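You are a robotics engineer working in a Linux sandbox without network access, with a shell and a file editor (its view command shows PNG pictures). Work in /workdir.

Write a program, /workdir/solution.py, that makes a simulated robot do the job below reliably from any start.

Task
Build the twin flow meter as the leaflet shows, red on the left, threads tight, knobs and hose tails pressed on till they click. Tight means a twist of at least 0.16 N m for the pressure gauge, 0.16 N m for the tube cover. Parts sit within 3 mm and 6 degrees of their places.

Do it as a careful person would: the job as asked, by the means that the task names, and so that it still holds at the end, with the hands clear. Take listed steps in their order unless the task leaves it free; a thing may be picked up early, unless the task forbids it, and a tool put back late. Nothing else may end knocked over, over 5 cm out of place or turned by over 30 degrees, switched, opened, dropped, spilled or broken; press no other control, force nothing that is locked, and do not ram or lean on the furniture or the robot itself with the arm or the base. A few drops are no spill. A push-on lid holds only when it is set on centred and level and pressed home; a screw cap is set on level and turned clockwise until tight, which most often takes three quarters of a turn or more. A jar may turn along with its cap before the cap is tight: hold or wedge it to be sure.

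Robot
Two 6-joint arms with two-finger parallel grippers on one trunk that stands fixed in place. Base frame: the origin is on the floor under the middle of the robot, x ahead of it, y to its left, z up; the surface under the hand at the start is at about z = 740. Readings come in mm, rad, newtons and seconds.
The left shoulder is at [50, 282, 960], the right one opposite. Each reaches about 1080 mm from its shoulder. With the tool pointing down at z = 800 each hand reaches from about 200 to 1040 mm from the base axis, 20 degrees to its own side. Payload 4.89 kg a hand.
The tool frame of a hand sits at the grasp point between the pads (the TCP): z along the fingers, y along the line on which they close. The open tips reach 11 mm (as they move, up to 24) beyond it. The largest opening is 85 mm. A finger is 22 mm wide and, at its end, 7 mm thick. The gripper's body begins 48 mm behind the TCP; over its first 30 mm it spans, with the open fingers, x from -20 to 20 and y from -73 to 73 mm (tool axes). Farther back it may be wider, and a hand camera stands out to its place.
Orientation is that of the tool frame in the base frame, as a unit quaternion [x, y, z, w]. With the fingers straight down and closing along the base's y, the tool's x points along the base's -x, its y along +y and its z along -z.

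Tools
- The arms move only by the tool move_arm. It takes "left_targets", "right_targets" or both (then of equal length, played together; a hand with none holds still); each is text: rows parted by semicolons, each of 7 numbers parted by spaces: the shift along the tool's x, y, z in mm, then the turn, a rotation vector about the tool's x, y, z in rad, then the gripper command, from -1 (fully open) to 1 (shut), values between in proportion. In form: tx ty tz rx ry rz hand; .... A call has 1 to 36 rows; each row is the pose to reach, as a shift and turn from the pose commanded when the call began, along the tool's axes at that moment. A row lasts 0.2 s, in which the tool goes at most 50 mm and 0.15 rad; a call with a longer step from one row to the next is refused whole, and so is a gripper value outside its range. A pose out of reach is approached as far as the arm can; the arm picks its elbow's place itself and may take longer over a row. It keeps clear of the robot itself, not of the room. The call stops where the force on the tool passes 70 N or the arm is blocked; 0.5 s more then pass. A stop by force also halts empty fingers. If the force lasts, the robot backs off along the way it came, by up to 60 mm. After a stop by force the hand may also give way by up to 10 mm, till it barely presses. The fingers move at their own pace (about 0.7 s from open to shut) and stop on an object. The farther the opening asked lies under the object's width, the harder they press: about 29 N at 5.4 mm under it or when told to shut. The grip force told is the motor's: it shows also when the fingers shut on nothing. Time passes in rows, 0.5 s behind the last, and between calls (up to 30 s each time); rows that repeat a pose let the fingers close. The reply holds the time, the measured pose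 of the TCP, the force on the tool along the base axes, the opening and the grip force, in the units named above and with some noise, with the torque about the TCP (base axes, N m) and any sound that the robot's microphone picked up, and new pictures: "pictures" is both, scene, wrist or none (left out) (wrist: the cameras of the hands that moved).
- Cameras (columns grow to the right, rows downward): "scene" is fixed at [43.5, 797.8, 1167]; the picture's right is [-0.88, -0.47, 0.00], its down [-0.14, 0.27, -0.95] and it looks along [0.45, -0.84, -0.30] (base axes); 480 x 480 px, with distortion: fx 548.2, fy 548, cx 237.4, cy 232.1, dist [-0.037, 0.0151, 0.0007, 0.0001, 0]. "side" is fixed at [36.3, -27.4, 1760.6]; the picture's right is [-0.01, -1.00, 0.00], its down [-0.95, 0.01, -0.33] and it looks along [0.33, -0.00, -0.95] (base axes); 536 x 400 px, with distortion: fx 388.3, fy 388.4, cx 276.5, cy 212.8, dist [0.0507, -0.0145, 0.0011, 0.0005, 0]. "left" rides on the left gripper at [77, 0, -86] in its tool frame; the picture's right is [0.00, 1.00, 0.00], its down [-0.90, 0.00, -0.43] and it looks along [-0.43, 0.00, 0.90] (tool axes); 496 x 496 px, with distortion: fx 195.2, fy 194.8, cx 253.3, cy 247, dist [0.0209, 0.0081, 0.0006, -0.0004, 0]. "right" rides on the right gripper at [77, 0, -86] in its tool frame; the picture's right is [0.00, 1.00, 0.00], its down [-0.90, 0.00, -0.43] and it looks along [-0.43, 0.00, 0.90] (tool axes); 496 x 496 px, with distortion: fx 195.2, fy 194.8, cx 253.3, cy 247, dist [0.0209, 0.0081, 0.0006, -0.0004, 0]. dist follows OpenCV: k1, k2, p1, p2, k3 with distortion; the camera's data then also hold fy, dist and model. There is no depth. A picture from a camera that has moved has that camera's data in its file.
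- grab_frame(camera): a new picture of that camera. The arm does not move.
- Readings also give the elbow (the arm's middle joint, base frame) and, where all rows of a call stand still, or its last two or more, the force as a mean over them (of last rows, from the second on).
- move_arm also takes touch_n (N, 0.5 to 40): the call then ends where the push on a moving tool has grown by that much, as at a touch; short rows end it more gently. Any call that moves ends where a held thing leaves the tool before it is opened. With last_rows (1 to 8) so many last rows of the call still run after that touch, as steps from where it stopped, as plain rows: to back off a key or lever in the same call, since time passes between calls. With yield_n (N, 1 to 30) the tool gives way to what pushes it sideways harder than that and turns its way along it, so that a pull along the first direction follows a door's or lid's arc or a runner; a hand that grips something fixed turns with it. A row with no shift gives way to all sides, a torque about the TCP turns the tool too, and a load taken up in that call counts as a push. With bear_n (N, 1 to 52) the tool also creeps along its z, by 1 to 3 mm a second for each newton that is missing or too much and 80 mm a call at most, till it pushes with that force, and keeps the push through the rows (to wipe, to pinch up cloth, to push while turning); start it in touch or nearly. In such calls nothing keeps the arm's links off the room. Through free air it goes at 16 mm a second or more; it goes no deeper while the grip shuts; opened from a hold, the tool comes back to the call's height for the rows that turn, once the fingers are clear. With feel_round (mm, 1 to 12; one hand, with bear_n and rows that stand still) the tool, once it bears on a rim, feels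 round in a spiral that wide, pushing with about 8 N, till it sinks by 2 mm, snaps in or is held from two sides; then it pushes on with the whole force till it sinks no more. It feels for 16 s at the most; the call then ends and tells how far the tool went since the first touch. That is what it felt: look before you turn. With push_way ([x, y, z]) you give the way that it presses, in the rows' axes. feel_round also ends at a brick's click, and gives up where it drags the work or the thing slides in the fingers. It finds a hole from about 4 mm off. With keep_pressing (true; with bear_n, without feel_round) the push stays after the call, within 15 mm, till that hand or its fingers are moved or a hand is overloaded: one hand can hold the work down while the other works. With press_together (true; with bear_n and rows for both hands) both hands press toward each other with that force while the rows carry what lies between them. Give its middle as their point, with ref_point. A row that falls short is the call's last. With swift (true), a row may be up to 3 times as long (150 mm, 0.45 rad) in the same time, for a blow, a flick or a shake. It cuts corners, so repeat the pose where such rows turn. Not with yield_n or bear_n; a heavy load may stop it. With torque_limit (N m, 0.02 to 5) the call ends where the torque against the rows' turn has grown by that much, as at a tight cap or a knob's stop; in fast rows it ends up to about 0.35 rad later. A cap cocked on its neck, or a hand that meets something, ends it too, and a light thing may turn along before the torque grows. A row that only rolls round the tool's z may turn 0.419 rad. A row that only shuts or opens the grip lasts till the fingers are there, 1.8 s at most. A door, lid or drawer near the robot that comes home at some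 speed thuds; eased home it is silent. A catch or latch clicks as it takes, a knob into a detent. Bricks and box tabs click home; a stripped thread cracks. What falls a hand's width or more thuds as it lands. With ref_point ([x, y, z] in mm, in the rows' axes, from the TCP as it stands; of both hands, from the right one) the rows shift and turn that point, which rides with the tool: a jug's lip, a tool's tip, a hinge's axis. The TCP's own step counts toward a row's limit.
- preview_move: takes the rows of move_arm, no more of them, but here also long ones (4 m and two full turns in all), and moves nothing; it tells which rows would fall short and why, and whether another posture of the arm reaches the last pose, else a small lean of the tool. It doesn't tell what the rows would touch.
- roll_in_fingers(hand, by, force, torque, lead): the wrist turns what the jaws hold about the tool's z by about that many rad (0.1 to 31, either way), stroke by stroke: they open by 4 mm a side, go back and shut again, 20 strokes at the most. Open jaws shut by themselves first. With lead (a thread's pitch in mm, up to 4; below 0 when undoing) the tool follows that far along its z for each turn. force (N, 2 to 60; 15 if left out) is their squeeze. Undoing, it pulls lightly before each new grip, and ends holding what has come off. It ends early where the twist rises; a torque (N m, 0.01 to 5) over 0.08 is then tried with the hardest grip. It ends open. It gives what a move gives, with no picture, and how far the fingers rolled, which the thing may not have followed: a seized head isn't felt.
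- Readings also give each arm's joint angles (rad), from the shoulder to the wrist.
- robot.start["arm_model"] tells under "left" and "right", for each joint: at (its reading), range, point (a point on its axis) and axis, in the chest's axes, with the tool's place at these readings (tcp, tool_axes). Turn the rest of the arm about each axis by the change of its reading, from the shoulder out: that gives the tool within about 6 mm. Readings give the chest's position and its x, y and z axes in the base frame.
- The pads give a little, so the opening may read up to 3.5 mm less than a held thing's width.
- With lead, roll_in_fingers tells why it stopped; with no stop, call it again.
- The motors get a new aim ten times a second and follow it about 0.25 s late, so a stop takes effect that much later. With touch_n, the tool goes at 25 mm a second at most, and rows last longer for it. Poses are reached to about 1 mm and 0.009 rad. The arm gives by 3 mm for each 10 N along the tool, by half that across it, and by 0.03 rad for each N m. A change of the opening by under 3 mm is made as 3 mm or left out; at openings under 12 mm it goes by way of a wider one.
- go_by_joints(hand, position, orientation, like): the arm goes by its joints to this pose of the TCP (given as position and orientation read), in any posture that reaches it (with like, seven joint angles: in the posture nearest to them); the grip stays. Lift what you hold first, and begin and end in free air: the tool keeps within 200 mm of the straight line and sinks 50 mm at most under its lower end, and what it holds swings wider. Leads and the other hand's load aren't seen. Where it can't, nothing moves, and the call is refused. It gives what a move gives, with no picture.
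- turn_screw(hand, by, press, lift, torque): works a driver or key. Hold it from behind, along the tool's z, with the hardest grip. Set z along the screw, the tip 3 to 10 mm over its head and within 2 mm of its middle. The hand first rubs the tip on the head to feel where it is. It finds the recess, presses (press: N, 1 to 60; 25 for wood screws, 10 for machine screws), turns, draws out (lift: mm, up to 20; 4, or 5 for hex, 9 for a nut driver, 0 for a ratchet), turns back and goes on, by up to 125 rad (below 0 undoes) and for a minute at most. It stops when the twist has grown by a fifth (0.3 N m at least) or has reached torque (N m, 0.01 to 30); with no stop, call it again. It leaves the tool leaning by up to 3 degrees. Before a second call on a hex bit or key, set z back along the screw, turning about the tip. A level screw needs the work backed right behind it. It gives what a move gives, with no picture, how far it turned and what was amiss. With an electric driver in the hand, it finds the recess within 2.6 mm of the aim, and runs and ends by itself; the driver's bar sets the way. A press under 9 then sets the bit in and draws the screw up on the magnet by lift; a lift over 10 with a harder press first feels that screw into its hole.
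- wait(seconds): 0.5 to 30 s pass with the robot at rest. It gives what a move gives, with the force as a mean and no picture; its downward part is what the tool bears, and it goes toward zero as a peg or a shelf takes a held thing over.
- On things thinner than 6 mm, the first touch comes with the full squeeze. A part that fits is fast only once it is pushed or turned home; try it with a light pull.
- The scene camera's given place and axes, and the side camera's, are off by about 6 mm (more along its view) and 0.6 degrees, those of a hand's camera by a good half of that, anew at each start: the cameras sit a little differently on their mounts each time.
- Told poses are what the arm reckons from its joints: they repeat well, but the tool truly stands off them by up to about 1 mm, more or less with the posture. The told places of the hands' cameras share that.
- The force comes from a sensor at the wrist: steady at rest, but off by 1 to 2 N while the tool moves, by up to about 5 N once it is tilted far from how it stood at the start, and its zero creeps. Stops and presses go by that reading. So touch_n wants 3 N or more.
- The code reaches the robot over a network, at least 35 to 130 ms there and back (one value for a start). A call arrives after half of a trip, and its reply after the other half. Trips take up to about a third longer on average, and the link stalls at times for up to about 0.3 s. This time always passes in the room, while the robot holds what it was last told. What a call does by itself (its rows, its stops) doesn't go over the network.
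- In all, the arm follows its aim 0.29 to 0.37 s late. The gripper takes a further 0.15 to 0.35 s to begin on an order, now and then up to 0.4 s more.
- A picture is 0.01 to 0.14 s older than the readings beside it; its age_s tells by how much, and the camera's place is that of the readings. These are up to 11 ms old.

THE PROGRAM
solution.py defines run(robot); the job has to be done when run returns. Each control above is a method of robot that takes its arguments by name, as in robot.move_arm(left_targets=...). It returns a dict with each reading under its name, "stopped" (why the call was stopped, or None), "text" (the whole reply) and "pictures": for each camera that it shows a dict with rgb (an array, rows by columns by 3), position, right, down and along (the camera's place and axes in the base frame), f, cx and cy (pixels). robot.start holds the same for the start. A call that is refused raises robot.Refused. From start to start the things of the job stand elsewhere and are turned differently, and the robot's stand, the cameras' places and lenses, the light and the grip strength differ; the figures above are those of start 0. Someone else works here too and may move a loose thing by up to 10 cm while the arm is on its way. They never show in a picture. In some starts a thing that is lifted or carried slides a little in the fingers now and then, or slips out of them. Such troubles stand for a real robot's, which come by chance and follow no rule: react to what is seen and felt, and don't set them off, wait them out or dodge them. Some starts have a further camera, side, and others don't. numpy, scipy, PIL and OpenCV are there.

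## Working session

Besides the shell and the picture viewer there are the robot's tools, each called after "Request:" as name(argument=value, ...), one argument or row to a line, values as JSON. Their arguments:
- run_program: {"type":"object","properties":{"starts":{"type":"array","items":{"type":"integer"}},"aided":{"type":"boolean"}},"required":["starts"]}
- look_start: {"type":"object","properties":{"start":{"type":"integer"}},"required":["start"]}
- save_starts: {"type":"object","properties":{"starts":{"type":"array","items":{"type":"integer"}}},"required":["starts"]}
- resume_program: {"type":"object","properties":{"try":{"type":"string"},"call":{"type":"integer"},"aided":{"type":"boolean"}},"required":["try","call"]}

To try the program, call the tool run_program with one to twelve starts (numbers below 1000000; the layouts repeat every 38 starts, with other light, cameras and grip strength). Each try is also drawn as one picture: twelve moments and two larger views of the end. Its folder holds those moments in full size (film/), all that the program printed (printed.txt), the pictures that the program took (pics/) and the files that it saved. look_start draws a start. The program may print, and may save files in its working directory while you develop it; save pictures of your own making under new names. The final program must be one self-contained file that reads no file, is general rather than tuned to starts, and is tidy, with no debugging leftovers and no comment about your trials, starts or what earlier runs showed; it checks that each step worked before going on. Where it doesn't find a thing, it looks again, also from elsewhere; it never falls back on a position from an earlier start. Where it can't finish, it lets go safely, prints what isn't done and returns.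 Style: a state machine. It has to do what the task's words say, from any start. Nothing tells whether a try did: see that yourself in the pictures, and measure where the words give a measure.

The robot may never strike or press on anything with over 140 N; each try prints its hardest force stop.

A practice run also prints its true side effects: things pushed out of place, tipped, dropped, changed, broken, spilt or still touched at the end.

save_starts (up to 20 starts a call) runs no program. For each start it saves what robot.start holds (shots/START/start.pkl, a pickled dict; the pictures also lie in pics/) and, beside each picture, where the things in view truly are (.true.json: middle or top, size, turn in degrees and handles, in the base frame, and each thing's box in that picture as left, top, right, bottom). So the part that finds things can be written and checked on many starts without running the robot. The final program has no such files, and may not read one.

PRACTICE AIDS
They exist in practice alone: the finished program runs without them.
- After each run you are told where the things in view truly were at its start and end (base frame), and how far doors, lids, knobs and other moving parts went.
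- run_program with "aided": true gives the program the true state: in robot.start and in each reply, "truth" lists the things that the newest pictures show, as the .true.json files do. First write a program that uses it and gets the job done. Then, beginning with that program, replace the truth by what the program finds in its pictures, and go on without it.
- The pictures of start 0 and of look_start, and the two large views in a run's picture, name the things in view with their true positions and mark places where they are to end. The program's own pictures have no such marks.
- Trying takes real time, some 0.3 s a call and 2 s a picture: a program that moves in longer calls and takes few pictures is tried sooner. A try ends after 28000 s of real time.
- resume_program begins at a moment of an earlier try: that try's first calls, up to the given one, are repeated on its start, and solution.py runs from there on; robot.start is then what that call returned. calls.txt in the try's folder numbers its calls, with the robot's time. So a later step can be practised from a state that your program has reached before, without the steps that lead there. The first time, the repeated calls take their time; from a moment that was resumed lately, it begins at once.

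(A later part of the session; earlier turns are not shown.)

View /tmp/s.png

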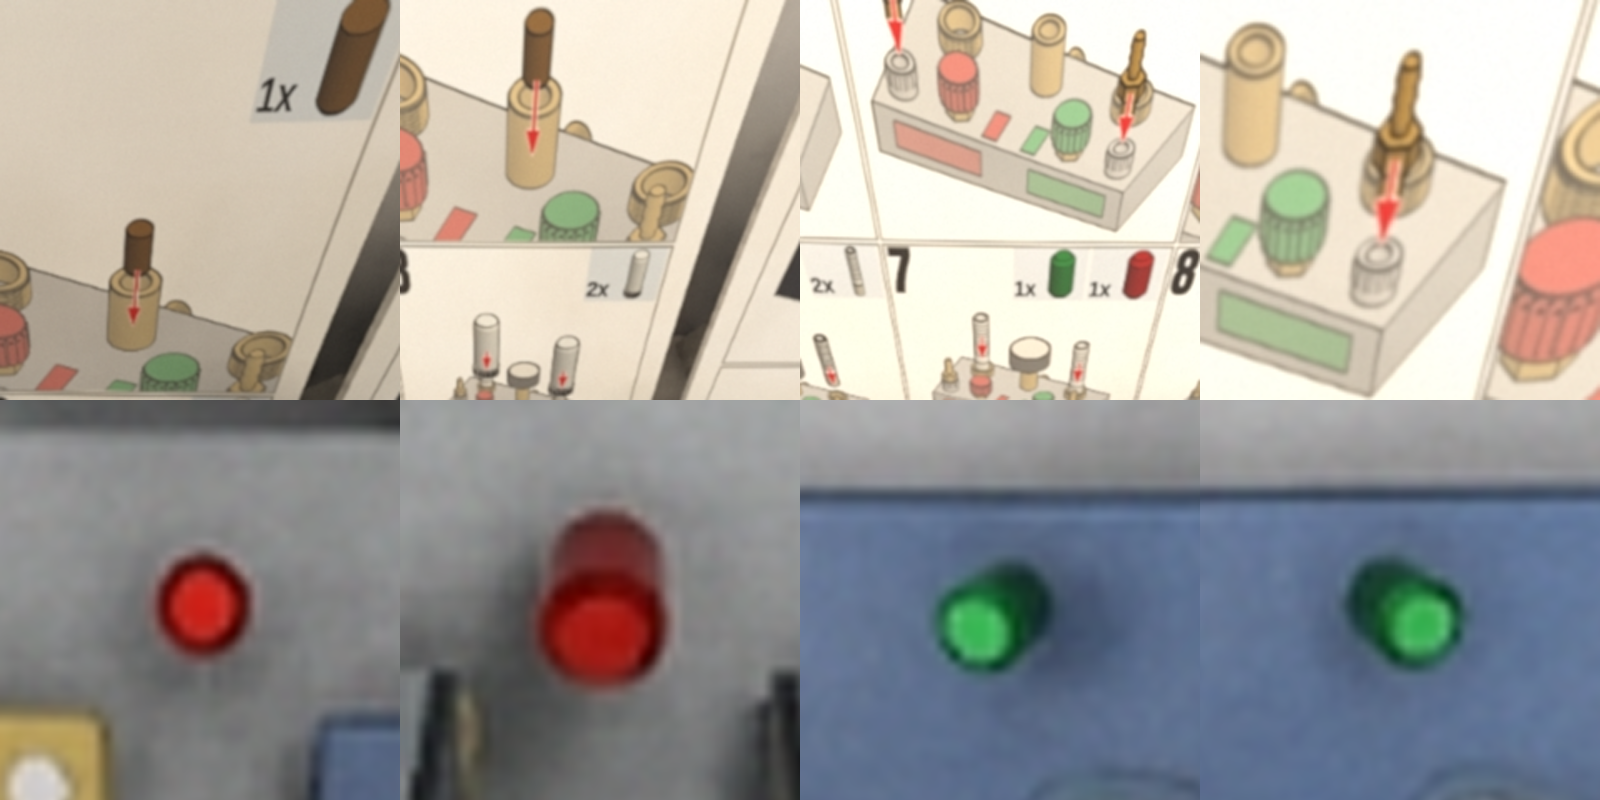

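```bash
cd /workdir && ls src dev && wc -l src/*.py && cat src/a_geometry.py src/b_kit.py
```

```text
dev:
__pycache__
ba.py
ba0.pkl
ba1.pkl
ba2.py
ba3.py
base.py
blk.py
build.sh
collect.py
data.py
ed.py
geo.py
layouts.py
lg.sh
main.py
mo.py
replay.py
snap.py
t_cal.py
t_check.py
t_close.py
t_clutter.py
t_find.py
t_load.py
t_near.py
t_plan.py
tape.py
trace.py
try.sh
vis.py
vw.py
x_port.py

src:
a_geometry.py
b_kit.py
c_arms.py
d_views.py
e_parts.py
f_bench.py
g_grasps.py
h_job.py
  112 src/a_geometry.py
  177 src/b_kit.py
  236 src/c_arms.py
  222 src/d_views.py
  206 src/e_parts.py
  200 src/f_bench.py
  184 src/g_grasps.py
  530 src/h_job.py
 1867 total
"""Builds the twin flow meter with two arms and their hand cameras.

The job is a state machine (class Job, at the end of the file). It finds the
block, calibrates both hand cameras on it, surveys the bench, and then takes
the leaflet's steps in order: locate a part, pick it, pass it to the other hand
if it lies on its side, seat it, press or screw it home, and check it.

Lengths are in mm, angles in rad unless a name says degrees, forces in N.
"""
import heapq
import itertools
import math
from dataclasses import dataclass
from enum import Enum, auto
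from functools import cache, partial
from typing import NamedTuple

import cv2
import numpy as np
from scipy import ndimage
from scipy.spatial.transform import Rotation

AHEAD, LEFT, UP = np.eye(3)


class Trouble(Exception):
    """A step did not go as planned; the job recovers and tries again."""


class Lost(Trouble):
    """Something is not where it was thought to be; the job surveys the bench anew."""


# --------------------------------------------------------------------------
# Geometry
# --------------------------------------------------------------------------

def norm(vectors):
    return np.sqrt(np.sum(np.square(vectors), axis=-1))


def unit(vectors):
    return vectors / np.maximum(norm(vectors), 1e-9)[..., None]


def turn(rotation_vector):
    return Rotation.from_rotvec(rotation_vector).as_matrix()


def frame(z, x):
    """Axes with the given z, and with x as near to the given x as can be."""
    z = unit(z)
    x = unit(x - z * (x @ z))
    return np.column_stack([x, np.cross(z, x), z])


def upright_frame(z):
    """Axes with the given z and a level y."""
    return frame(z, UP if abs(z[2]) < 0.999 else AHEAD)


def heading(degrees):
    return np.array([math.cos(math.radians(degrees)), math.sin(math.radians(degrees)), 0.0])


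def downward(degrees=180):
    """The tool pointing down, with its camera toward that heading."""
    return frame(-UP, heading(degrees))


def degrees_between(a, b):
    return math.degrees(math.acos(np.clip(a @ b, -1, 1)))


def angle_between(axes, other_axes):
    return math.acos(np.clip((np.sum(axes * other_axes) - 1) / 2, -1, 1))


def lattice(xs, ys, zs):
    """All points with these coordinates, indexed by x, y and z."""
    return np.stack(np.meshgrid(xs, ys, zs, indexing="ij"), -1).astype(float)


def box_distance(points, low, high):
    outside = np.maximum(np.subtract(low, points), np.subtract(points, high))
    return norm(np.maximum(outside, 0)) + np.minimum(outside.max(-1), 0)


def cylinder_distance(points, foot, axis, length, radius):
    along = (points - foot) @ axis
    radial = norm(points - foot - along[..., None] * axis) - radius
    axial = np.maximum(-along, along - length)
    return np.hypot(np.maximum(radial, 0), np.maximum(axial, 0)) + np.minimum(np.maximum(radial, axial), 0)


class Pose(NamedTuple):
    place: np.ndarray
    axes: np.ndarray

    def to_base(self, points):
        return self.place + np.asarray(points, float) @ self.axes.T

    def to_local(self, points):
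        return (points - self.place) @ self.axes

    def shifted(self, offset):
        return Pose(self.place + offset, self.axes)

    def backed(self, distance):
        return self.shifted(-distance * self.axes[:, 2])


# --------------------------------------------------------------------------
# The kit: shapes of the parts and of the block
# --------------------------------------------------------------------------

class Piece(NamedTuple):
    """A round section of a part, from low to high along its axis, with the roundings of its two rims."""
    low: float
    high: float
    radius: float
    colour: str
    roundings: tuple = (0.5, 0.5)


@dataclass(eq=False)
class Kind:
    """A sort of part. Heights run along its axis from the end that goes down."""
    name: str
    pieces: list
    marker: int              # the piece by whose colour it is spotted
    least_quality: float     # how like the pictures it must be to count as found
    end_grip: float          # height of the finger tips when it is held from its top
    side_grips: tuple        # heights of the pads' middle when it is held from the side to be passed on
    most_lean: float         # degrees by which it may lean and still be taken from its top
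    sunk: float = 0          # height up to which its holder hides it
    symmetric: bool = False  # whether either end may go down

    def __post_init__(self):
        self.length = max(piece.high for piece in self.pieces)
        self.widest = max(self.pieces, key=lambda piece: piece.radius)
        self.radius = self.widest.radius
        self.marker_height = np.mean(self.pieces[self.marker][:2])
        rows = [row for piece in self.pieces for row in self.outline_rows(piece)]
        self.template = np.array([numbers for numbers, _ in rows], np.float32).T
        colours = np.array([colour for _, colour in rows])
        self.colours = tuple((name, colours == name) for name in np.unique(colours))

    def outline_rows(self, piece):
        """Rows of height, radius, rounding, end, spread and flare; see silhouette()."""
        span = piece.high - piece.low
        heights = np.linspace(piece.low + 3, piece.high - 3, min(round(span / 4), 9))
        rows = [(height, piece.radius, 0, 0, 0, side) for height in heights for side in (-1, 1)]
        for end, height, rounding in zip((-1, 1), piece[:2], piece.roundings):
            if any(other.low < height + end * 0.1 < other.high and other.radius > piece.radius - 1.5
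                   and other.colour != "clear" and span > 1 for other in self.pieces):
                continue
            rim = (height - end * rounding, piece.radius, rounding, end)
            rows += [(*rim, math.tan(angle), 0) for angle in np.linspace(-1, 1, 3 + int(piece.radius / 3))]
            rows += [(*rim, 2 * side, side) for side in (-1, 1)]
        return [(row, piece.colour) for row in rows]

    def radii(self, heights):
        return np.max([np.where((piece.low <= heights) & (heights <= piece.high), piece.radius, 0)
                       for piece in self.pieces], axis=0)


def knob(colour):
    return Kind(colour + " knob", [Piece(0, 18, 13.3, colour, (1.5, 1.5))], 0, 0.45, 5, (-4.5,), 40)


def flow_float(colour):
    return Kind(colour + " float", [Piece(0, 18, 5.1, colour, (2.5, 2.5))], 0, 0.3, 9, (-3.5,), 15, symmetric=True)


RED_KNOB, GREEN_KNOB = knob("red"), knob("green")
RED_FLOAT, GREEN_FLOAT = flow_float("red"), flow_float("green")
FILTER = Kind("filter", [Piece(0, 18, 5.3, "bronze", (2.5, 0.3))], 0, 0.4, 9, (-3.5,), 15)
TAIL = Kind("hose tail", [Piece(0, 14.5, 4.9, "brass", (1.5, 0)), Piece(14.5, 24.5, 8.7, "brass"),
                          Piece(24.5, 46, 3.8, "brass")], 1, 0.4, 28, (14, 10, 18, 21), 20, 14)
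GAUGE = Kind("gauge", [Piece(0, 10, 5.7, "brass"), Piece(10, 20, 8.7, "brass"), Piece(20, 41.7, 25, "dark"),
                       Piece(41.7, 42, 23.5, "white", (0, 0))], 3, 0.35, 23, (), 50)
TUBE = Kind("flow tube", [Piece(0, 22, 9, "white"), Piece(22, 85, 9, "clear")], 0, 0.4, 62, (30, 15, 45), 15, 16)
COVER = Kind("tube cover", [Piece(0, 15, 19.5, "dark", (1, 1)), Piece(15, 103, 18, "clear", (0, 9))],
             0, 0.2, 75, (45, 30, 58), 15)


@dataclass(eq=False)
class Part:
    """A part at its foot and axis: in the base frame, or in the tool frame while it is held."""
    kind: Kind
    foot: np.ndarray
    axis: np.ndarray
    quality: float = 1.0
    seen_in: tuple = ()      # the views that show it where it is

    def at(self, height):
        return self.foot + np.multiply.outer(height, self.axis)

    @property
    def middle(self):
        return self.at(self.kind.length / 2)

    @property
    def lean(self):
        return degrees_between(self.axis, UP)

    def flipped(self):
        return Part(self.kind, self.at(self.kind.length), -self.axis, self.quality)

    def held_in(self, pose):
        return Part(self.kind, pose.to_local(self.foot), self.axis @ pose.axes, self.quality)

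    def carried_to(self, pose):
        return Part(self.kind, pose.to_base(self.foot), pose.axes @ self.axis, self.quality)

    def distance(self, points):
        return np.min([cylinder_distance(points, self.at(piece.low), self.axis, piece.high - piece.low, piece.radius)
                       for piece in self.kind.pieces], axis=0)

    def points(self):
        """Points on its surface."""
        heights = np.linspace(0, self.kind.length, 2 + round(self.kind.length / 6))
        ring = np.array([heading(degrees) for degrees in range(0, 360, 45)]) @ upright_frame(self.axis).T
        return (self.at(heights)[:, None] + self.kind.radii(heights)[:, None, None] * ring).reshape(-1, 3)

    def extent(self):
        """Heights of its lowest and highest point."""
        rims = [self.at(height)[2] + side * piece.radius * norm(self.axis[:2])
                for piece in self.kind.pieces for height in piece[:2] for side in (-1, 1)]
        return min(rims), max(rims)


# The block's frame has its origin in the middle of its top, x toward the inlet and y to the left.
BLOCK_HEIGHT, MAT_HEIGHT = 36.0, 10.0
FLAT_SPOT = (-29.0, 0.0)
BLOCK_BOXES = [((-47.5, -105, -36), (47.5, 105, 0)), ((47.5, -9, -28), (68, 9, -8))]
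FITTINGS = [(20, 0, 30, 11)] + [(x, side * y, height, radius) for side in (1, -1) for x, y, height, radius in
                                ((24, 66, 12, 14), (-28, 88, 16.5, 9.5), (-28, 45, 8, 10), (-28, 45, 21, 3.5))]


class Fastening(Enum):
    PRESS = auto()
    SCREW = auto()
    STAND = auto()
    DROP = auto()


class Step(NamedTuple):
    """Where a part goes on the block. The heights are those of its foot above the block's top."""
    kind: Kind
    x: float
    y: float
    approach: float      # where it is brought to, clear of everything
    rim: float           # where it rests if it misses its way in
    entered: float       # where a light push brings it, or where it is let go to drop in
    home: float
    fastening: Fastening

    def __str__(self):
        return {1: "left ", 0: "", -1: "right "}[np.sign(self.y)] + self.kind.name

    def part(self, height):
        return Part(self.kind, np.array([self.x, self.y, height], float), UP)


STEPS = [
    Step(RED_KNOB, -28, 45, 31, 21, 13, 8, Fastening.PRESS),
    Step(GREEN_KNOB, -28, -45, 31, 21, 13, 8, Fastening.PRESS),
    Step(TAIL, -28, 88, 27, 16.5, 7, 2, Fastening.PRESS),
    Step(TAIL, -28, -88, 27, 16.5, 7, 2, Fastening.PRESS),
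    Step(FILTER, 20, 0, 40, 30, 22.5, 0, Fastening.DROP),
    Step(GAUGE, 20, 0, 40, 30, 24, 20, Fastening.SCREW),
    Step(TUBE, 24, 66, 22, 12, 0, 0, Fastening.STAND),
    Step(TUBE, 24, -66, 22, 12, 0, 0, Fastening.STAND),
    Step(RED_FLOAT, 24, 66, 95, 85, 77.5, 22, Fastening.DROP),
    Step(GREEN_FLOAT, 24, -66, 95, 85, 77.5, 22, Fastening.DROP),
    Step(COVER, 24, 66, 97, 12, 4.5, 0.5, Fastening.SCREW),
    Step(COVER, 24, -66, 97, 12, 4.5, 0.5, Fastening.SCREW),
]


def block_distance(block, points):
    local = block.to_local(points)
    boxes = [box_distance(local, low, high) for low, high in BLOCK_BOXES]
    posts = [cylinder_distance(local, np.array([x, y, 0]), UP, height, radius) for x, y, height, radius in FITTINGS]
    return np.min(boxes + posts, axis=0)
```

```bash
cd /workdir && cat src/c_arms.py src/d_views.py
```

```text
# --------------------------------------------------------------------------
# Arms and grippers
# --------------------------------------------------------------------------

FULLY_OPEN = 85.0
ARM_BASE = np.array([60.0, 420.0, 960.0])
UPPER_ARM, FOREARM, WRIST_OFFSET, WRIST_LINK, TOOL_LENGTH = 425.0, 392.0, 134.0, 100.0, 242.0
ROLL_LIMIT = 2.9
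BASE_KEEP_OUT = 290.0
PAD_HALF_WIDTH, CAMERA_OFFSET = 11.0, 77.0
BODY_BOXES = [((-40, 40), (-40, 40), (-150, -66)), ((64, 104), (-17, 17), (-118, -80))]


def tip_length(gap):
    """How far the finger tips reach beyond the TCP at this opening."""
    return math.sqrt(57.5 ** 2 - (37 - (85.3 - min(gap, FULLY_OPEN)) / 2) ** 2) - 33


def finger_boxes(gap):
    """Pads and links of both fingers, as x, y and z ranges in the tool frame."""
    half, end = gap / 2, tip_length(gap)
    boxes = [((-PAD_HALF_WIDTH, PAD_HALF_WIDTH), (half, half + 7.5), (end - 37.5, end)),
             ((-8, 8), (half, half + 14), (end - 30, end - 6)),
             ((-13.5, 13.5), (half, half + 16), (end - 45, end - 30)),
             ((-13.5, 13.5), (half, half + 26), (end - 60, end - 42)),
             ((-20, 20), (half, max(half + 31, 64)), (-95, end - 58))]
    return boxes + [(x, (-y[1], -y[0]), z) for x, y, z in boxes]


@cache
def hand_points(gap):
    """Points on those surfaces of gripper and camera that can meet something, in the tool frame."""
    points = []
    for box in finger_boxes(gap) + BODY_BOXES:
        spacing = 6 if box[2][1] > -25 else 14
        grid = lattice(*(np.linspace(a, b, max(2, round((b - a) / spacing) + 1)) for a, b in box))
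        points += [grid[:, :, -1].reshape(-1, 3), grid[[0, -1]][:, [0, -1], :-1].reshape(-1, 3)]
    return np.vstack(points)


@cache
def tip_points(gap):
    points = hand_points(gap)
    return points[points[:, 2] == points[:, 2].max()]


def hand_distance(pose, gap, points):
    local = pose.to_local(points)
    return np.min([box_distance(local, *zip(*box)) for box in finger_boxes(gap) + BODY_BOXES], axis=0)


class Hand:
    """One arm: its newest readings, its camera's calibration and what it holds."""

    def __init__(self, name, side):
        self.name, self.side = name, side
        self.mirror = np.array([1, side, 1])
        self.gap = FULLY_OPEN
        self.mount = np.zeros(6)
        self.load = None

    def read(self, reply):
        axes = Rotation.from_quat(reply[self.name + "_orientation"]).as_matrix()
        self.pose = Pose(np.array(reply[self.name + "_position"], float), axes)
        self.width = reply[self.name + "_width"]
        self.force = np.array(reply[self.name + "_contact_force"], float)
        self.torque = np.array(reply[self.name + "_wrist_torque"], float)

    def wrist(self, place, z):
        """Wrist centre from the arm's base, pitch axis and wrist axis, mirrored onto the left arm."""
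        centre = (place - TOOL_LENGTH * z) * self.mirror - ARM_BASE
        pan = -math.atan2(centre[1], centre[0]) - math.asin(min(1, WRIST_OFFSET / norm(centre[:2])))
        pitch_axis = np.array([math.sin(pan), math.cos(pan), 0])
        return centre, pitch_axis, unit(np.cross(z * self.mirror, pitch_axis))

    def roll(self, pose):
        """The last joint's angle at this pose."""
        wrist_axis = self.wrist(pose.place, pose.axes[:, 2])[2]
        x, z = pose.axes[:, 0] * self.mirror, pose.axes[:, 2] * self.mirror
        return math.atan2(x @ np.cross(z, wrist_axis), -x @ wrist_axis)

    def rolled(self, place, z, roll):
        """The pose at this place and direction with the last joint at that angle."""
        wrist_axis = self.wrist(place, z)[2]
        x = math.sin(roll) * np.cross(z * self.mirror, wrist_axis) - math.cos(roll) * wrist_axis
        return Pose(place, frame(z, x * self.mirror))

    def wrist_points(self, pose):
        """Middles of the three wrist housings in the base frame."""
        centre, pitch_axis, wrist_axis = self.wrist(pose.place, pose.axes[:, 2])
        second = centre - WRIST_LINK * wrist_axis
        return (np.array([centre, second, second + WRIST_OFFSET * pitch_axis]) + ARM_BASE) * self.mirror

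    def turn_in_store(self):
        """How far the last joint can still turn clockwise."""
        return self.roll(self.pose) * self.side + ROLL_LIMIT

    def reaches(self, pose):
        centre, pitch_axis, wrist_axis = self.wrist(pose.place, pose.axes[:, 2])
        span = norm(centre - WRIST_LINK * wrist_axis + WRIST_OFFSET * pitch_axis)
        nearest = min(norm(centre[:2]), norm((pose.place * self.mirror - ARM_BASE)[:2]))
        return (nearest > BASE_KEEP_OUT and 170 < span < UPPER_ARM + FOREARM - 25
                and abs(pose.axes[:, 2] * self.mirror @ pitch_axis) < 0.95 and abs(self.roll(pose)) < ROLL_LIMIT)

    def line(self, start, goal, step, twist):
        """Poses from start to goal, at most step and twist apart, with the last joint turning evenly."""
        rolls = self.roll(start), self.roll(goal)
        count = max(1, math.ceil(norm(goal.place - start.place) / step))
        while True:
            poses = [self.rolled(start.place + t * (goal.place - start.place),
                                 unit(start.axes[:, 2] + t * (goal.axes[:, 2] - start.axes[:, 2])),
                                 rolls[0] + t * (rolls[1] - rolls[0])) for t in np.linspace(0, 1, count + 1)]
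            turns = Rotation.from_matrix([pose.axes for pose in poses])
            largest = (turns[:-1].inv() * turns[1:]).magnitude().max()
            if largest <= twist:
                return poses[1:]
            count = max(count + 1, math.ceil(count * largest / twist))

    def rows(self, path):
        """The text for move_arm of a path of poses and openings, from where the hand is now."""
        rows, last = [], np.zeros(3)
        for pose, gap in path:
            twist = Rotation.from_matrix(self.pose.axes.T @ pose.axes).as_rotvec()
            last = twist + unit(twist) * math.tau * round((last - twist) @ unit(twist) / math.tau)
            numbers = [*self.pose.to_local(pose.place), *last, np.clip(1 - 2 * gap / FULLY_OPEN, -1, 1)]
            rows.append(" ".join(f"{number:.4f}" for number in numbers))
        return ";".join(rows)

    def hang(self, axes):
        """How far gripper, camera and load hang under the TCP at this orientation."""
        lowest = (hand_points(round(self.width)) @ axes[2]).min()
        if self.load:
            ends = self.load.foot + np.outer([0, self.load.kind.length], self.load.axis)
            lowest = min(lowest, (ends @ axes[2]).min() - self.load.kind.radius * norm((axes @ self.load.axis)[:2]))
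        return -lowest


class Arms:
    """Moves the two hands and takes their pictures."""

    def __init__(self, robot):
        self.robot = robot
        self.left, self.right = self.hands = Hand("left", 1), Hand("right", -1)
        self.clicks = 0
        self.read(robot.start)

    def read(self, reply):
        self.reply = reply
        self.clicks += sum(line.startswith("heard") and ("snap" in line or "click" in line)
                           for line in reply.get("text", "").splitlines())
        for hand in self.hands:
            hand.read(reply)

    def other(self, hand):
        return self.right if hand is self.left else self.left

    def play(self, paths, **options):
        """Runs paths of poses and openings; tells whether a stop that was asked for ended them."""
        length = max(map(len, paths.values()))
        paths = {hand: path + path[-1:] * (length - len(path)) for hand, path in paths.items()}
        for first in range(0, length, 36):
            pieces = {hand: path[first:first + 36] for hand, path in paths.items()}
            targets = {hand.name + "_targets": hand.rows(piece) for hand, piece in pieces.items()}
            try:
                self.read(self.robot.move_arm(**targets, **options))
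            except self.robot.Refused as refusal:
                raise Trouble(f"a move was refused: {refusal}")
            for hand, piece in pieces.items():
                hand.gap = piece[-1][1]
            stopped = self.reply["stopped"]
            if "out of reach" in self.reply["text"]:
                raise Trouble("a pose was out of reach")
            if stopped and "left the tool" in stopped:
                raise Lost("the part slipped out of the fingers")
            if stopped and {"touch_n", "torque_limit", "feel_round"} & set(options):
                return True
            if stopped:
                raise Trouble(stopped)
        return False

    def glide(self, hand, goal, gap=None, step=45, twist=0.14, **options):
        """A straight move of one hand at an easy pace."""
        gap = hand.gap if gap is None else gap
        return self.play({hand: [(pose, gap) for pose in hand.line(hand.pose, goal, step, twist)]}, **options)

    def grip(self, hand, gap):
        self.play({hand: [(hand.pose, gap)]})

    def twist(self, hand, angle, lead=0, **options):
        """Turns the tool clockwise about its own axis, going forward by the lead for each rad."""
        angles = np.linspace(0, angle, math.ceil(abs(angle) / 0.41) + 1)[1:]
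        poses = [Pose(hand.pose.backed(-lead * angle).place, hand.pose.axes @ turn(UP * angle)) for angle in angles]
        return self.play({hand: [(pose, hand.gap) for pose in poses]}, **options)

    def route(self, hand, goal, floor, gap=None):
        """A path that rises till all of the hand is above the floor, crosses over, and comes down on the goal."""
        def lifted(pose):
            return pose.shifted(UP * max(0, floor + hand.hang(pose.axes) - pose.place[2]))

        start, end = lifted(hand.pose), lifted(goal)
        poses = [lifted(pose) for pose in hand.line(start, end, 95, 0.38)]
        if end.place[2] > goal.place[2] + 1:
            poses += [end] + hand.line(end, goal, 60, 0.38)
        path = [(pose, hand.gap if gap is None else gap) for pose in poses + [goal]]
        if start.place[2] > hand.pose.place[2] + 1:
            path = [(pose, hand.gap) for pose in hand.line(hand.pose, start, 60, 0.38) + [start]] + path
        return path

    def travel(self, routes):
        """Runs routes swiftly; of two hands, the second waits till the first is out of its way."""
        if len(routes) == 2:
            (_, leading), (follower, path) = routes.items()
            for _ in leading:
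                pairs = zip(leading + leading[-1:] * len(path), path + path[-1:] * len(leading))
                if min(norm((a.place - b.place)[:2]) for (a, _), (b, _) in pairs) > 260:
                    break
                path = [(follower.pose, follower.gap)] + path
            routes = {**routes, follower: path}
        self.play(routes, swift=True)

    def falls_short(self, hand, path):
        """Asks the robot whether it could follow a path."""
        every = math.ceil(len(path) / 36)
        try:
            reply = self.robot.preview_move(**{hand.name + "_targets": hand.rows(path[::-every][::-1])})
        except self.robot.Refused:
            return True
        return "fall short" in reply["text"]

    def wait(self, seconds):
        self.read(self.robot.wait(seconds=seconds))

    def look(self, hand):
        return View(hand, self.robot.grab_frame(camera=hand.name)["pictures"][hand.name])


# --------------------------------------------------------------------------
# Pictures
# --------------------------------------------------------------------------

# Ranges of hue (degrees), saturation and value, after white balance.
COLOURS = {
    "red": ((-14, 12), (0.45, 2), (0.08, 2)),
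    "green": ((118, 158), (0.39, 2), (0.10, 2)),
    "brass": ((35, 58), (0.42, 2), (0.10, 2)),
    "bronze": ((27, 36), (0.33, 0.60), (0.15, 2)),
    "dark": ((-99, 399), (-1, 0.26), (-1, 0.33)),
    "white": ((-99, 399), (-1, 0.14), (0.50, 2)),
    "clear": ((-99, 399), (-1, 2), (-1, 2)),
    "blue mat": ((208, 234), (0.24, 0.55), (0.15, 2)),
    "green mat": ((128, 165), (0.14, 0.33), (0.18, 2)),
    "yellow mat": ((40, 49), (0.42, 0.63), (0.40, 2)),
    "table": ((-99, 399), (-1, 0.11), (0.33, 2)),
}
COLOUR_SOFTNESS = (4, 0.08, 0.06)
MATS = ("blue mat", "green mat", "yellow mat")


def sample(image, pixels, interpolation=cv2.INTER_LINEAR):
    """The image's values at any array of pixel positions; zero outside of it."""
    flat = pixels.reshape(-1, 2).astype(np.float32)
    values = cv2.remap(image, np.resize(flat, (len(flat) // 512 + 1, 512, 2)), None, interpolation)
    return values.reshape(-1, *image.shape[2:])[:len(flat)].reshape(pixels.shape[:-1] + image.shape[2:])


class View:
    """A white-balanced picture of a hand camera, with the calibrated pose of that camera."""

    def __init__(self, hand, picture):
        self.hand = hand
        self.focal = np.array([picture["f"], picture["fy"]], np.float32)
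        self.middle = np.array([picture["cx"], picture["cy"]], np.float32)
        self.distortion = [float(k) for k in picture["dist"][:4]]
        axes = np.column_stack([picture[name] for name in ("right", "down", "along")])
        self.told = Pose(np.array(picture["position"], float), Rotation.from_matrix(axes).as_matrix())
        self.correct(hand.mount)
        self.unhidden = np.zeros(picture["rgb"].shape[:2], np.uint8)
        self.unhidden[4:370, 4:-4] = 1
        for box in finger_boxes(hand.width):
            outline = self.project(hand.pose.to_base(lattice(*box).reshape(-1, 3)))
            cv2.fillConvexPoly(self.unhidden, cv2.convexHull(outline.round().astype(np.int32)), 0)
        self.image = self.balanced(picture["rgb"].astype(np.float32))
        self.maps = {}

    def balanced(self, rgb):
        pale = rgb[::3, ::3][self.unhidden[::3, ::3] > 0]
        pale = pale[(pale.max(1) < 250) & (pale.min(1) > 70)]
        cast = np.ones(3, np.float32)
        for tolerance in (0.25, 0.12):
            even = pale / cast
            grey = pale[np.ptp(even, axis=1) < tolerance * even.max(1)]
            if len(grey) > 200:
                cast = np.median(grey / grey.mean(1, keepdims=True), axis=0)
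        return rgb / cast

    def correct(self, mount):
        """Applies the mount's error: a shift in mm and a turn in hundredths of a rad."""
        self.place = self.told.to_base(mount[:3])
        self.axes = self.told.axes @ turn(mount[3:] / 100)

    def project(self, points):
        local = (points - self.place.astype(points.dtype)) @ self.axes.astype(points.dtype)
        depth = np.maximum(local[..., 2], 1)
        x, y = np.clip(local[..., 0] / depth, -2, 2), np.clip(local[..., 1] / depth, -2, 2)
        k1, k2, p1, p2 = self.distortion
        r2 = x * x + y * y
        gain = 1 + r2 * (k1 + k2 * r2) + 2 * (p1 * y + p2 * x)
        return np.stack([x * gain + p2 * r2, y * gain + p1 * r2], -1) * self.focal + self.middle

    def shows(self, points):
        return sample(self.unhidden, self.project(points), cv2.INTER_NEAREST) > 0

    def colour(self, name):
        """For each pixel, from 0 to 1, how well it has that colour."""
        if name not in self.maps:
            hsv = cv2.cvtColor(cv2.GaussianBlur(self.image, (0, 0), 0.6) / 255, cv2.COLOR_RGB2HSV)
            hsv[..., 0] = (hsv[..., 0] + 60) % 360 - 60
            fit = 1
            for channel, (low, high), softness in zip(cv2.split(hsv), COLOURS[name], COLOUR_SOFTNESS):
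                fit = fit * np.clip(np.minimum(channel - low, high - channel) / softness + 1, 0, 1)
            self.maps[name] = fit
        return self.maps[name]


class Outline(NamedTuple):
    """Points on edges as one view sees them, their outward normals, and how much each counts."""
    points: np.ndarray
    normals: np.ndarray
    weights: np.ndarray
    colours: tuple = ()


def find_edges(view, outline, reach):
    """Searches across each outline point; gives the edges' pixels, their normals and weights."""
    pixels = view.project(outline.points)
    along = unit(view.project(outline.points + 0.1 * unit(np.cross(outline.normals, outline.points - view.place))) - pixels)
    across = along[:, ::-1] * [1, -1]
    across *= np.sign(np.sum(across * (view.project(outline.points + outline.normals) - pixels), 1))[:, None]
    steps = np.arange(-reach - 1, reach + 1.01, 0.5)
    line = pixels[:, None] + steps[:, None] * across[:, None]
    colours = sum(sample(view.image, line + k * along[:, None], cv2.INTER_CUBIC) for k in (-0.7, 0, 0.7)) / 3
    slope = norm(colours[:, 2:] - colours[:, :-2])
    before, here, after = slope[:, :-2], slope[:, 1:-1], slope[:, 2:]
    peaks = np.where((here >= before) & (here >= after), here * np.exp(-0.7 * (steps[2:-2] / reach) ** 2), 0)
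    for name, which in outline.colours:
        inside, outside = (sample(view.colour(name), line[which, 2:-2] + k * across[which, None]) for k in (-1.5, 1.5))
        peaks[which] *= 0.15 + 0.85 * inside * (1 - 0.8 * outside * (name != "clear"))
    best = np.arange(len(pixels)), peaks.argmax(1)
    bend = np.minimum(before[best] - 2 * here[best] + after[best], -1e-6)
    shift = steps[2:-2][best[1]] + np.clip(0.25 * (before[best] - after[best]) / bend, -0.5, 0.5)
    return pixels + shift[:, None] * across, across, outline.weights * np.clip(peaks[best] / 10 - 0.25, 0, 1)


class Fit(NamedTuple):
    state: np.ndarray
    quality: float


def fit_edges(views, outline_of, start, spread, reaches):
    """Adjusts a state till its outlines lie on edges; gives it and the share of points that do.

    The spread tells how far each number of the state may be expected to lie from its start.
    """
    start, spread = np.array(start, float), np.array(spread, float)
    state = start

    def misses(trial):
        return np.concatenate([np.sum((view.project(outline_of(trial, view).points) - pixels) * across, 1)
                               for view, (pixels, across, _) in zip(views, edges)])

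    for reach in reaches:
        edges = [find_edges(view, outline_of(state, view), reach) for view in views]
        weights = np.concatenate([weight for _, _, weight in edges])
        miss = misses(state)
        slopes = np.column_stack([(misses(state + 0.01 * way) - miss) / 0.01 for way in np.eye(len(state))])
        step = np.zeros(len(state))
        for _ in range(5):
            robust = weights / (1 + ((miss + slopes @ step) / (0.25 * reach)) ** 2)
            normal = slopes.T @ (slopes * robust[:, None]) + np.diag(spread ** -2)
            step = -np.linalg.solve(normal, slopes.T @ (robust * miss) + (state - start) / spread ** 2)
        state = state + step
    expected = sum(outline_of(state, view).weights.sum() for view in views)
    return Fit(state, weights @ np.exp(-misses(state) ** 2) / max(expected, 8))


# --------------------------------------------------------------------------
# Finding the block
# --------------------------------------------------------------------------

def rectangle_edges(x, y, count):
    shares = np.linspace(0.12, 0.88, count)
    points = [(np.interp(t, (0, 1), x), side, 0) for side in y for t in shares]
    points += [(side, np.interp(t, (0, 1), y), 0) for side in x for t in shares]
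    return np.array(points), np.repeat([[0, -1, 0], [0, 1, 0], [-1, 0, 0], [1, 0, 0]], count, 0)


FACE_POINTS, FACE_NORMALS = map(np.vstack, zip(
    rectangle_edges((-46.8, 46.8), (-104.2, 104.2), 12),
    rectangle_edges((-42, -16), (10, 22), 4),
    rectangle_edges((-42, -16), (-22, -10), 4)))


def block_pose(state):
    """The block's state is the middle of its top and its turn in hundredths of a rad."""
    return Pose(state[:3], turn(UP * state[3] / 100))


def block_state(pose):
    return np.array([*pose.place, 100 * math.atan2(pose.axes[1, 0], pose.axes[0, 0])])


def block_outline(state, view):
    """The edges of the block's top and of the red and green patches on it."""
    if len(state) > 4:
        view.correct(state[4:])
    pose = block_pose(state)
    points = pose.to_base(FACE_POINTS)
    return Outline(points, FACE_NORMALS @ pose.axes.T, view.shows(points) * 1.0)


def search_block(view, height):
    """Looks for a red and a green patch side by side; gives the best block state and its quality."""
    grid = lattice(np.arange(100, 750), np.arange(-500, 500), [height])[:, :, 0]
    pixels = view.project(grid)
    patches = []
    for name in ("red", "green"):
        _, _, stats, middles = cv2.connectedComponentsWithStats(np.uint8(sample(view.colour(name), pixels) > 0.5))
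        sized = (stats[:, cv2.CC_STAT_AREA] > 100) & (stats[:, cv2.CC_STAT_AREA] < 520)
        patches.append([grid[0, 0] + (row, column, 0) for column, row in middles[sized]])
    fits = [Fit(np.zeros(4), 0)]
    for red, green in itertools.product(*patches):
        if abs(norm(red - green) - 32) < 7:
            ahead = np.cross(unit(red - green), UP)
            start = [*((red + green) / 2 + 29 * ahead), 100 * math.atan2(ahead[1], ahead[0])]
            fits.append(fit_edges([view], block_outline, start, (8, 8, 8, 10), (8, 6, 4, 3, 2, 1.5)))
    return max(fits, key=lambda fit: fit.quality)


def guess_mount(hand, views, height):
    """From views with the camera on opposite sides of the block, tells the camera's shift from the block's place."""
    seen = np.array([search_block(view, height).state for view in views])
    rows = [np.hstack([np.eye(3), -view.axes]) for view in views] + [np.eye(3, 6, 3) / 5]
    answer = np.linalg.lstsq(np.vstack(rows), [*seen[:, :3].ravel(), 0, 0, 0])[0]
    hand.mount = hand.mount + [*answer[3:], 0, 0, 0]
    return np.array([*answer[:3], seen[:, 3].mean()])


def calibrate(hand, views, block, height_spread):
    """Fits the camera's mount and the block to several views of one hand; gives the block and the quality."""
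    spread = (20, 20, height_spread, 10, 4, 4, 7, 0.8, 0.8, 0.8)
    start = np.array([*block, *hand.mount])
    state, quality = fit_edges(views, block_outline, start, spread, (9, 7, 5, 3, 2, 1.5, 1.5))
    hand.mount = state[4:]
    for view in views:
        view.correct(hand.mount)
    return Fit(state[:4], quality)
```

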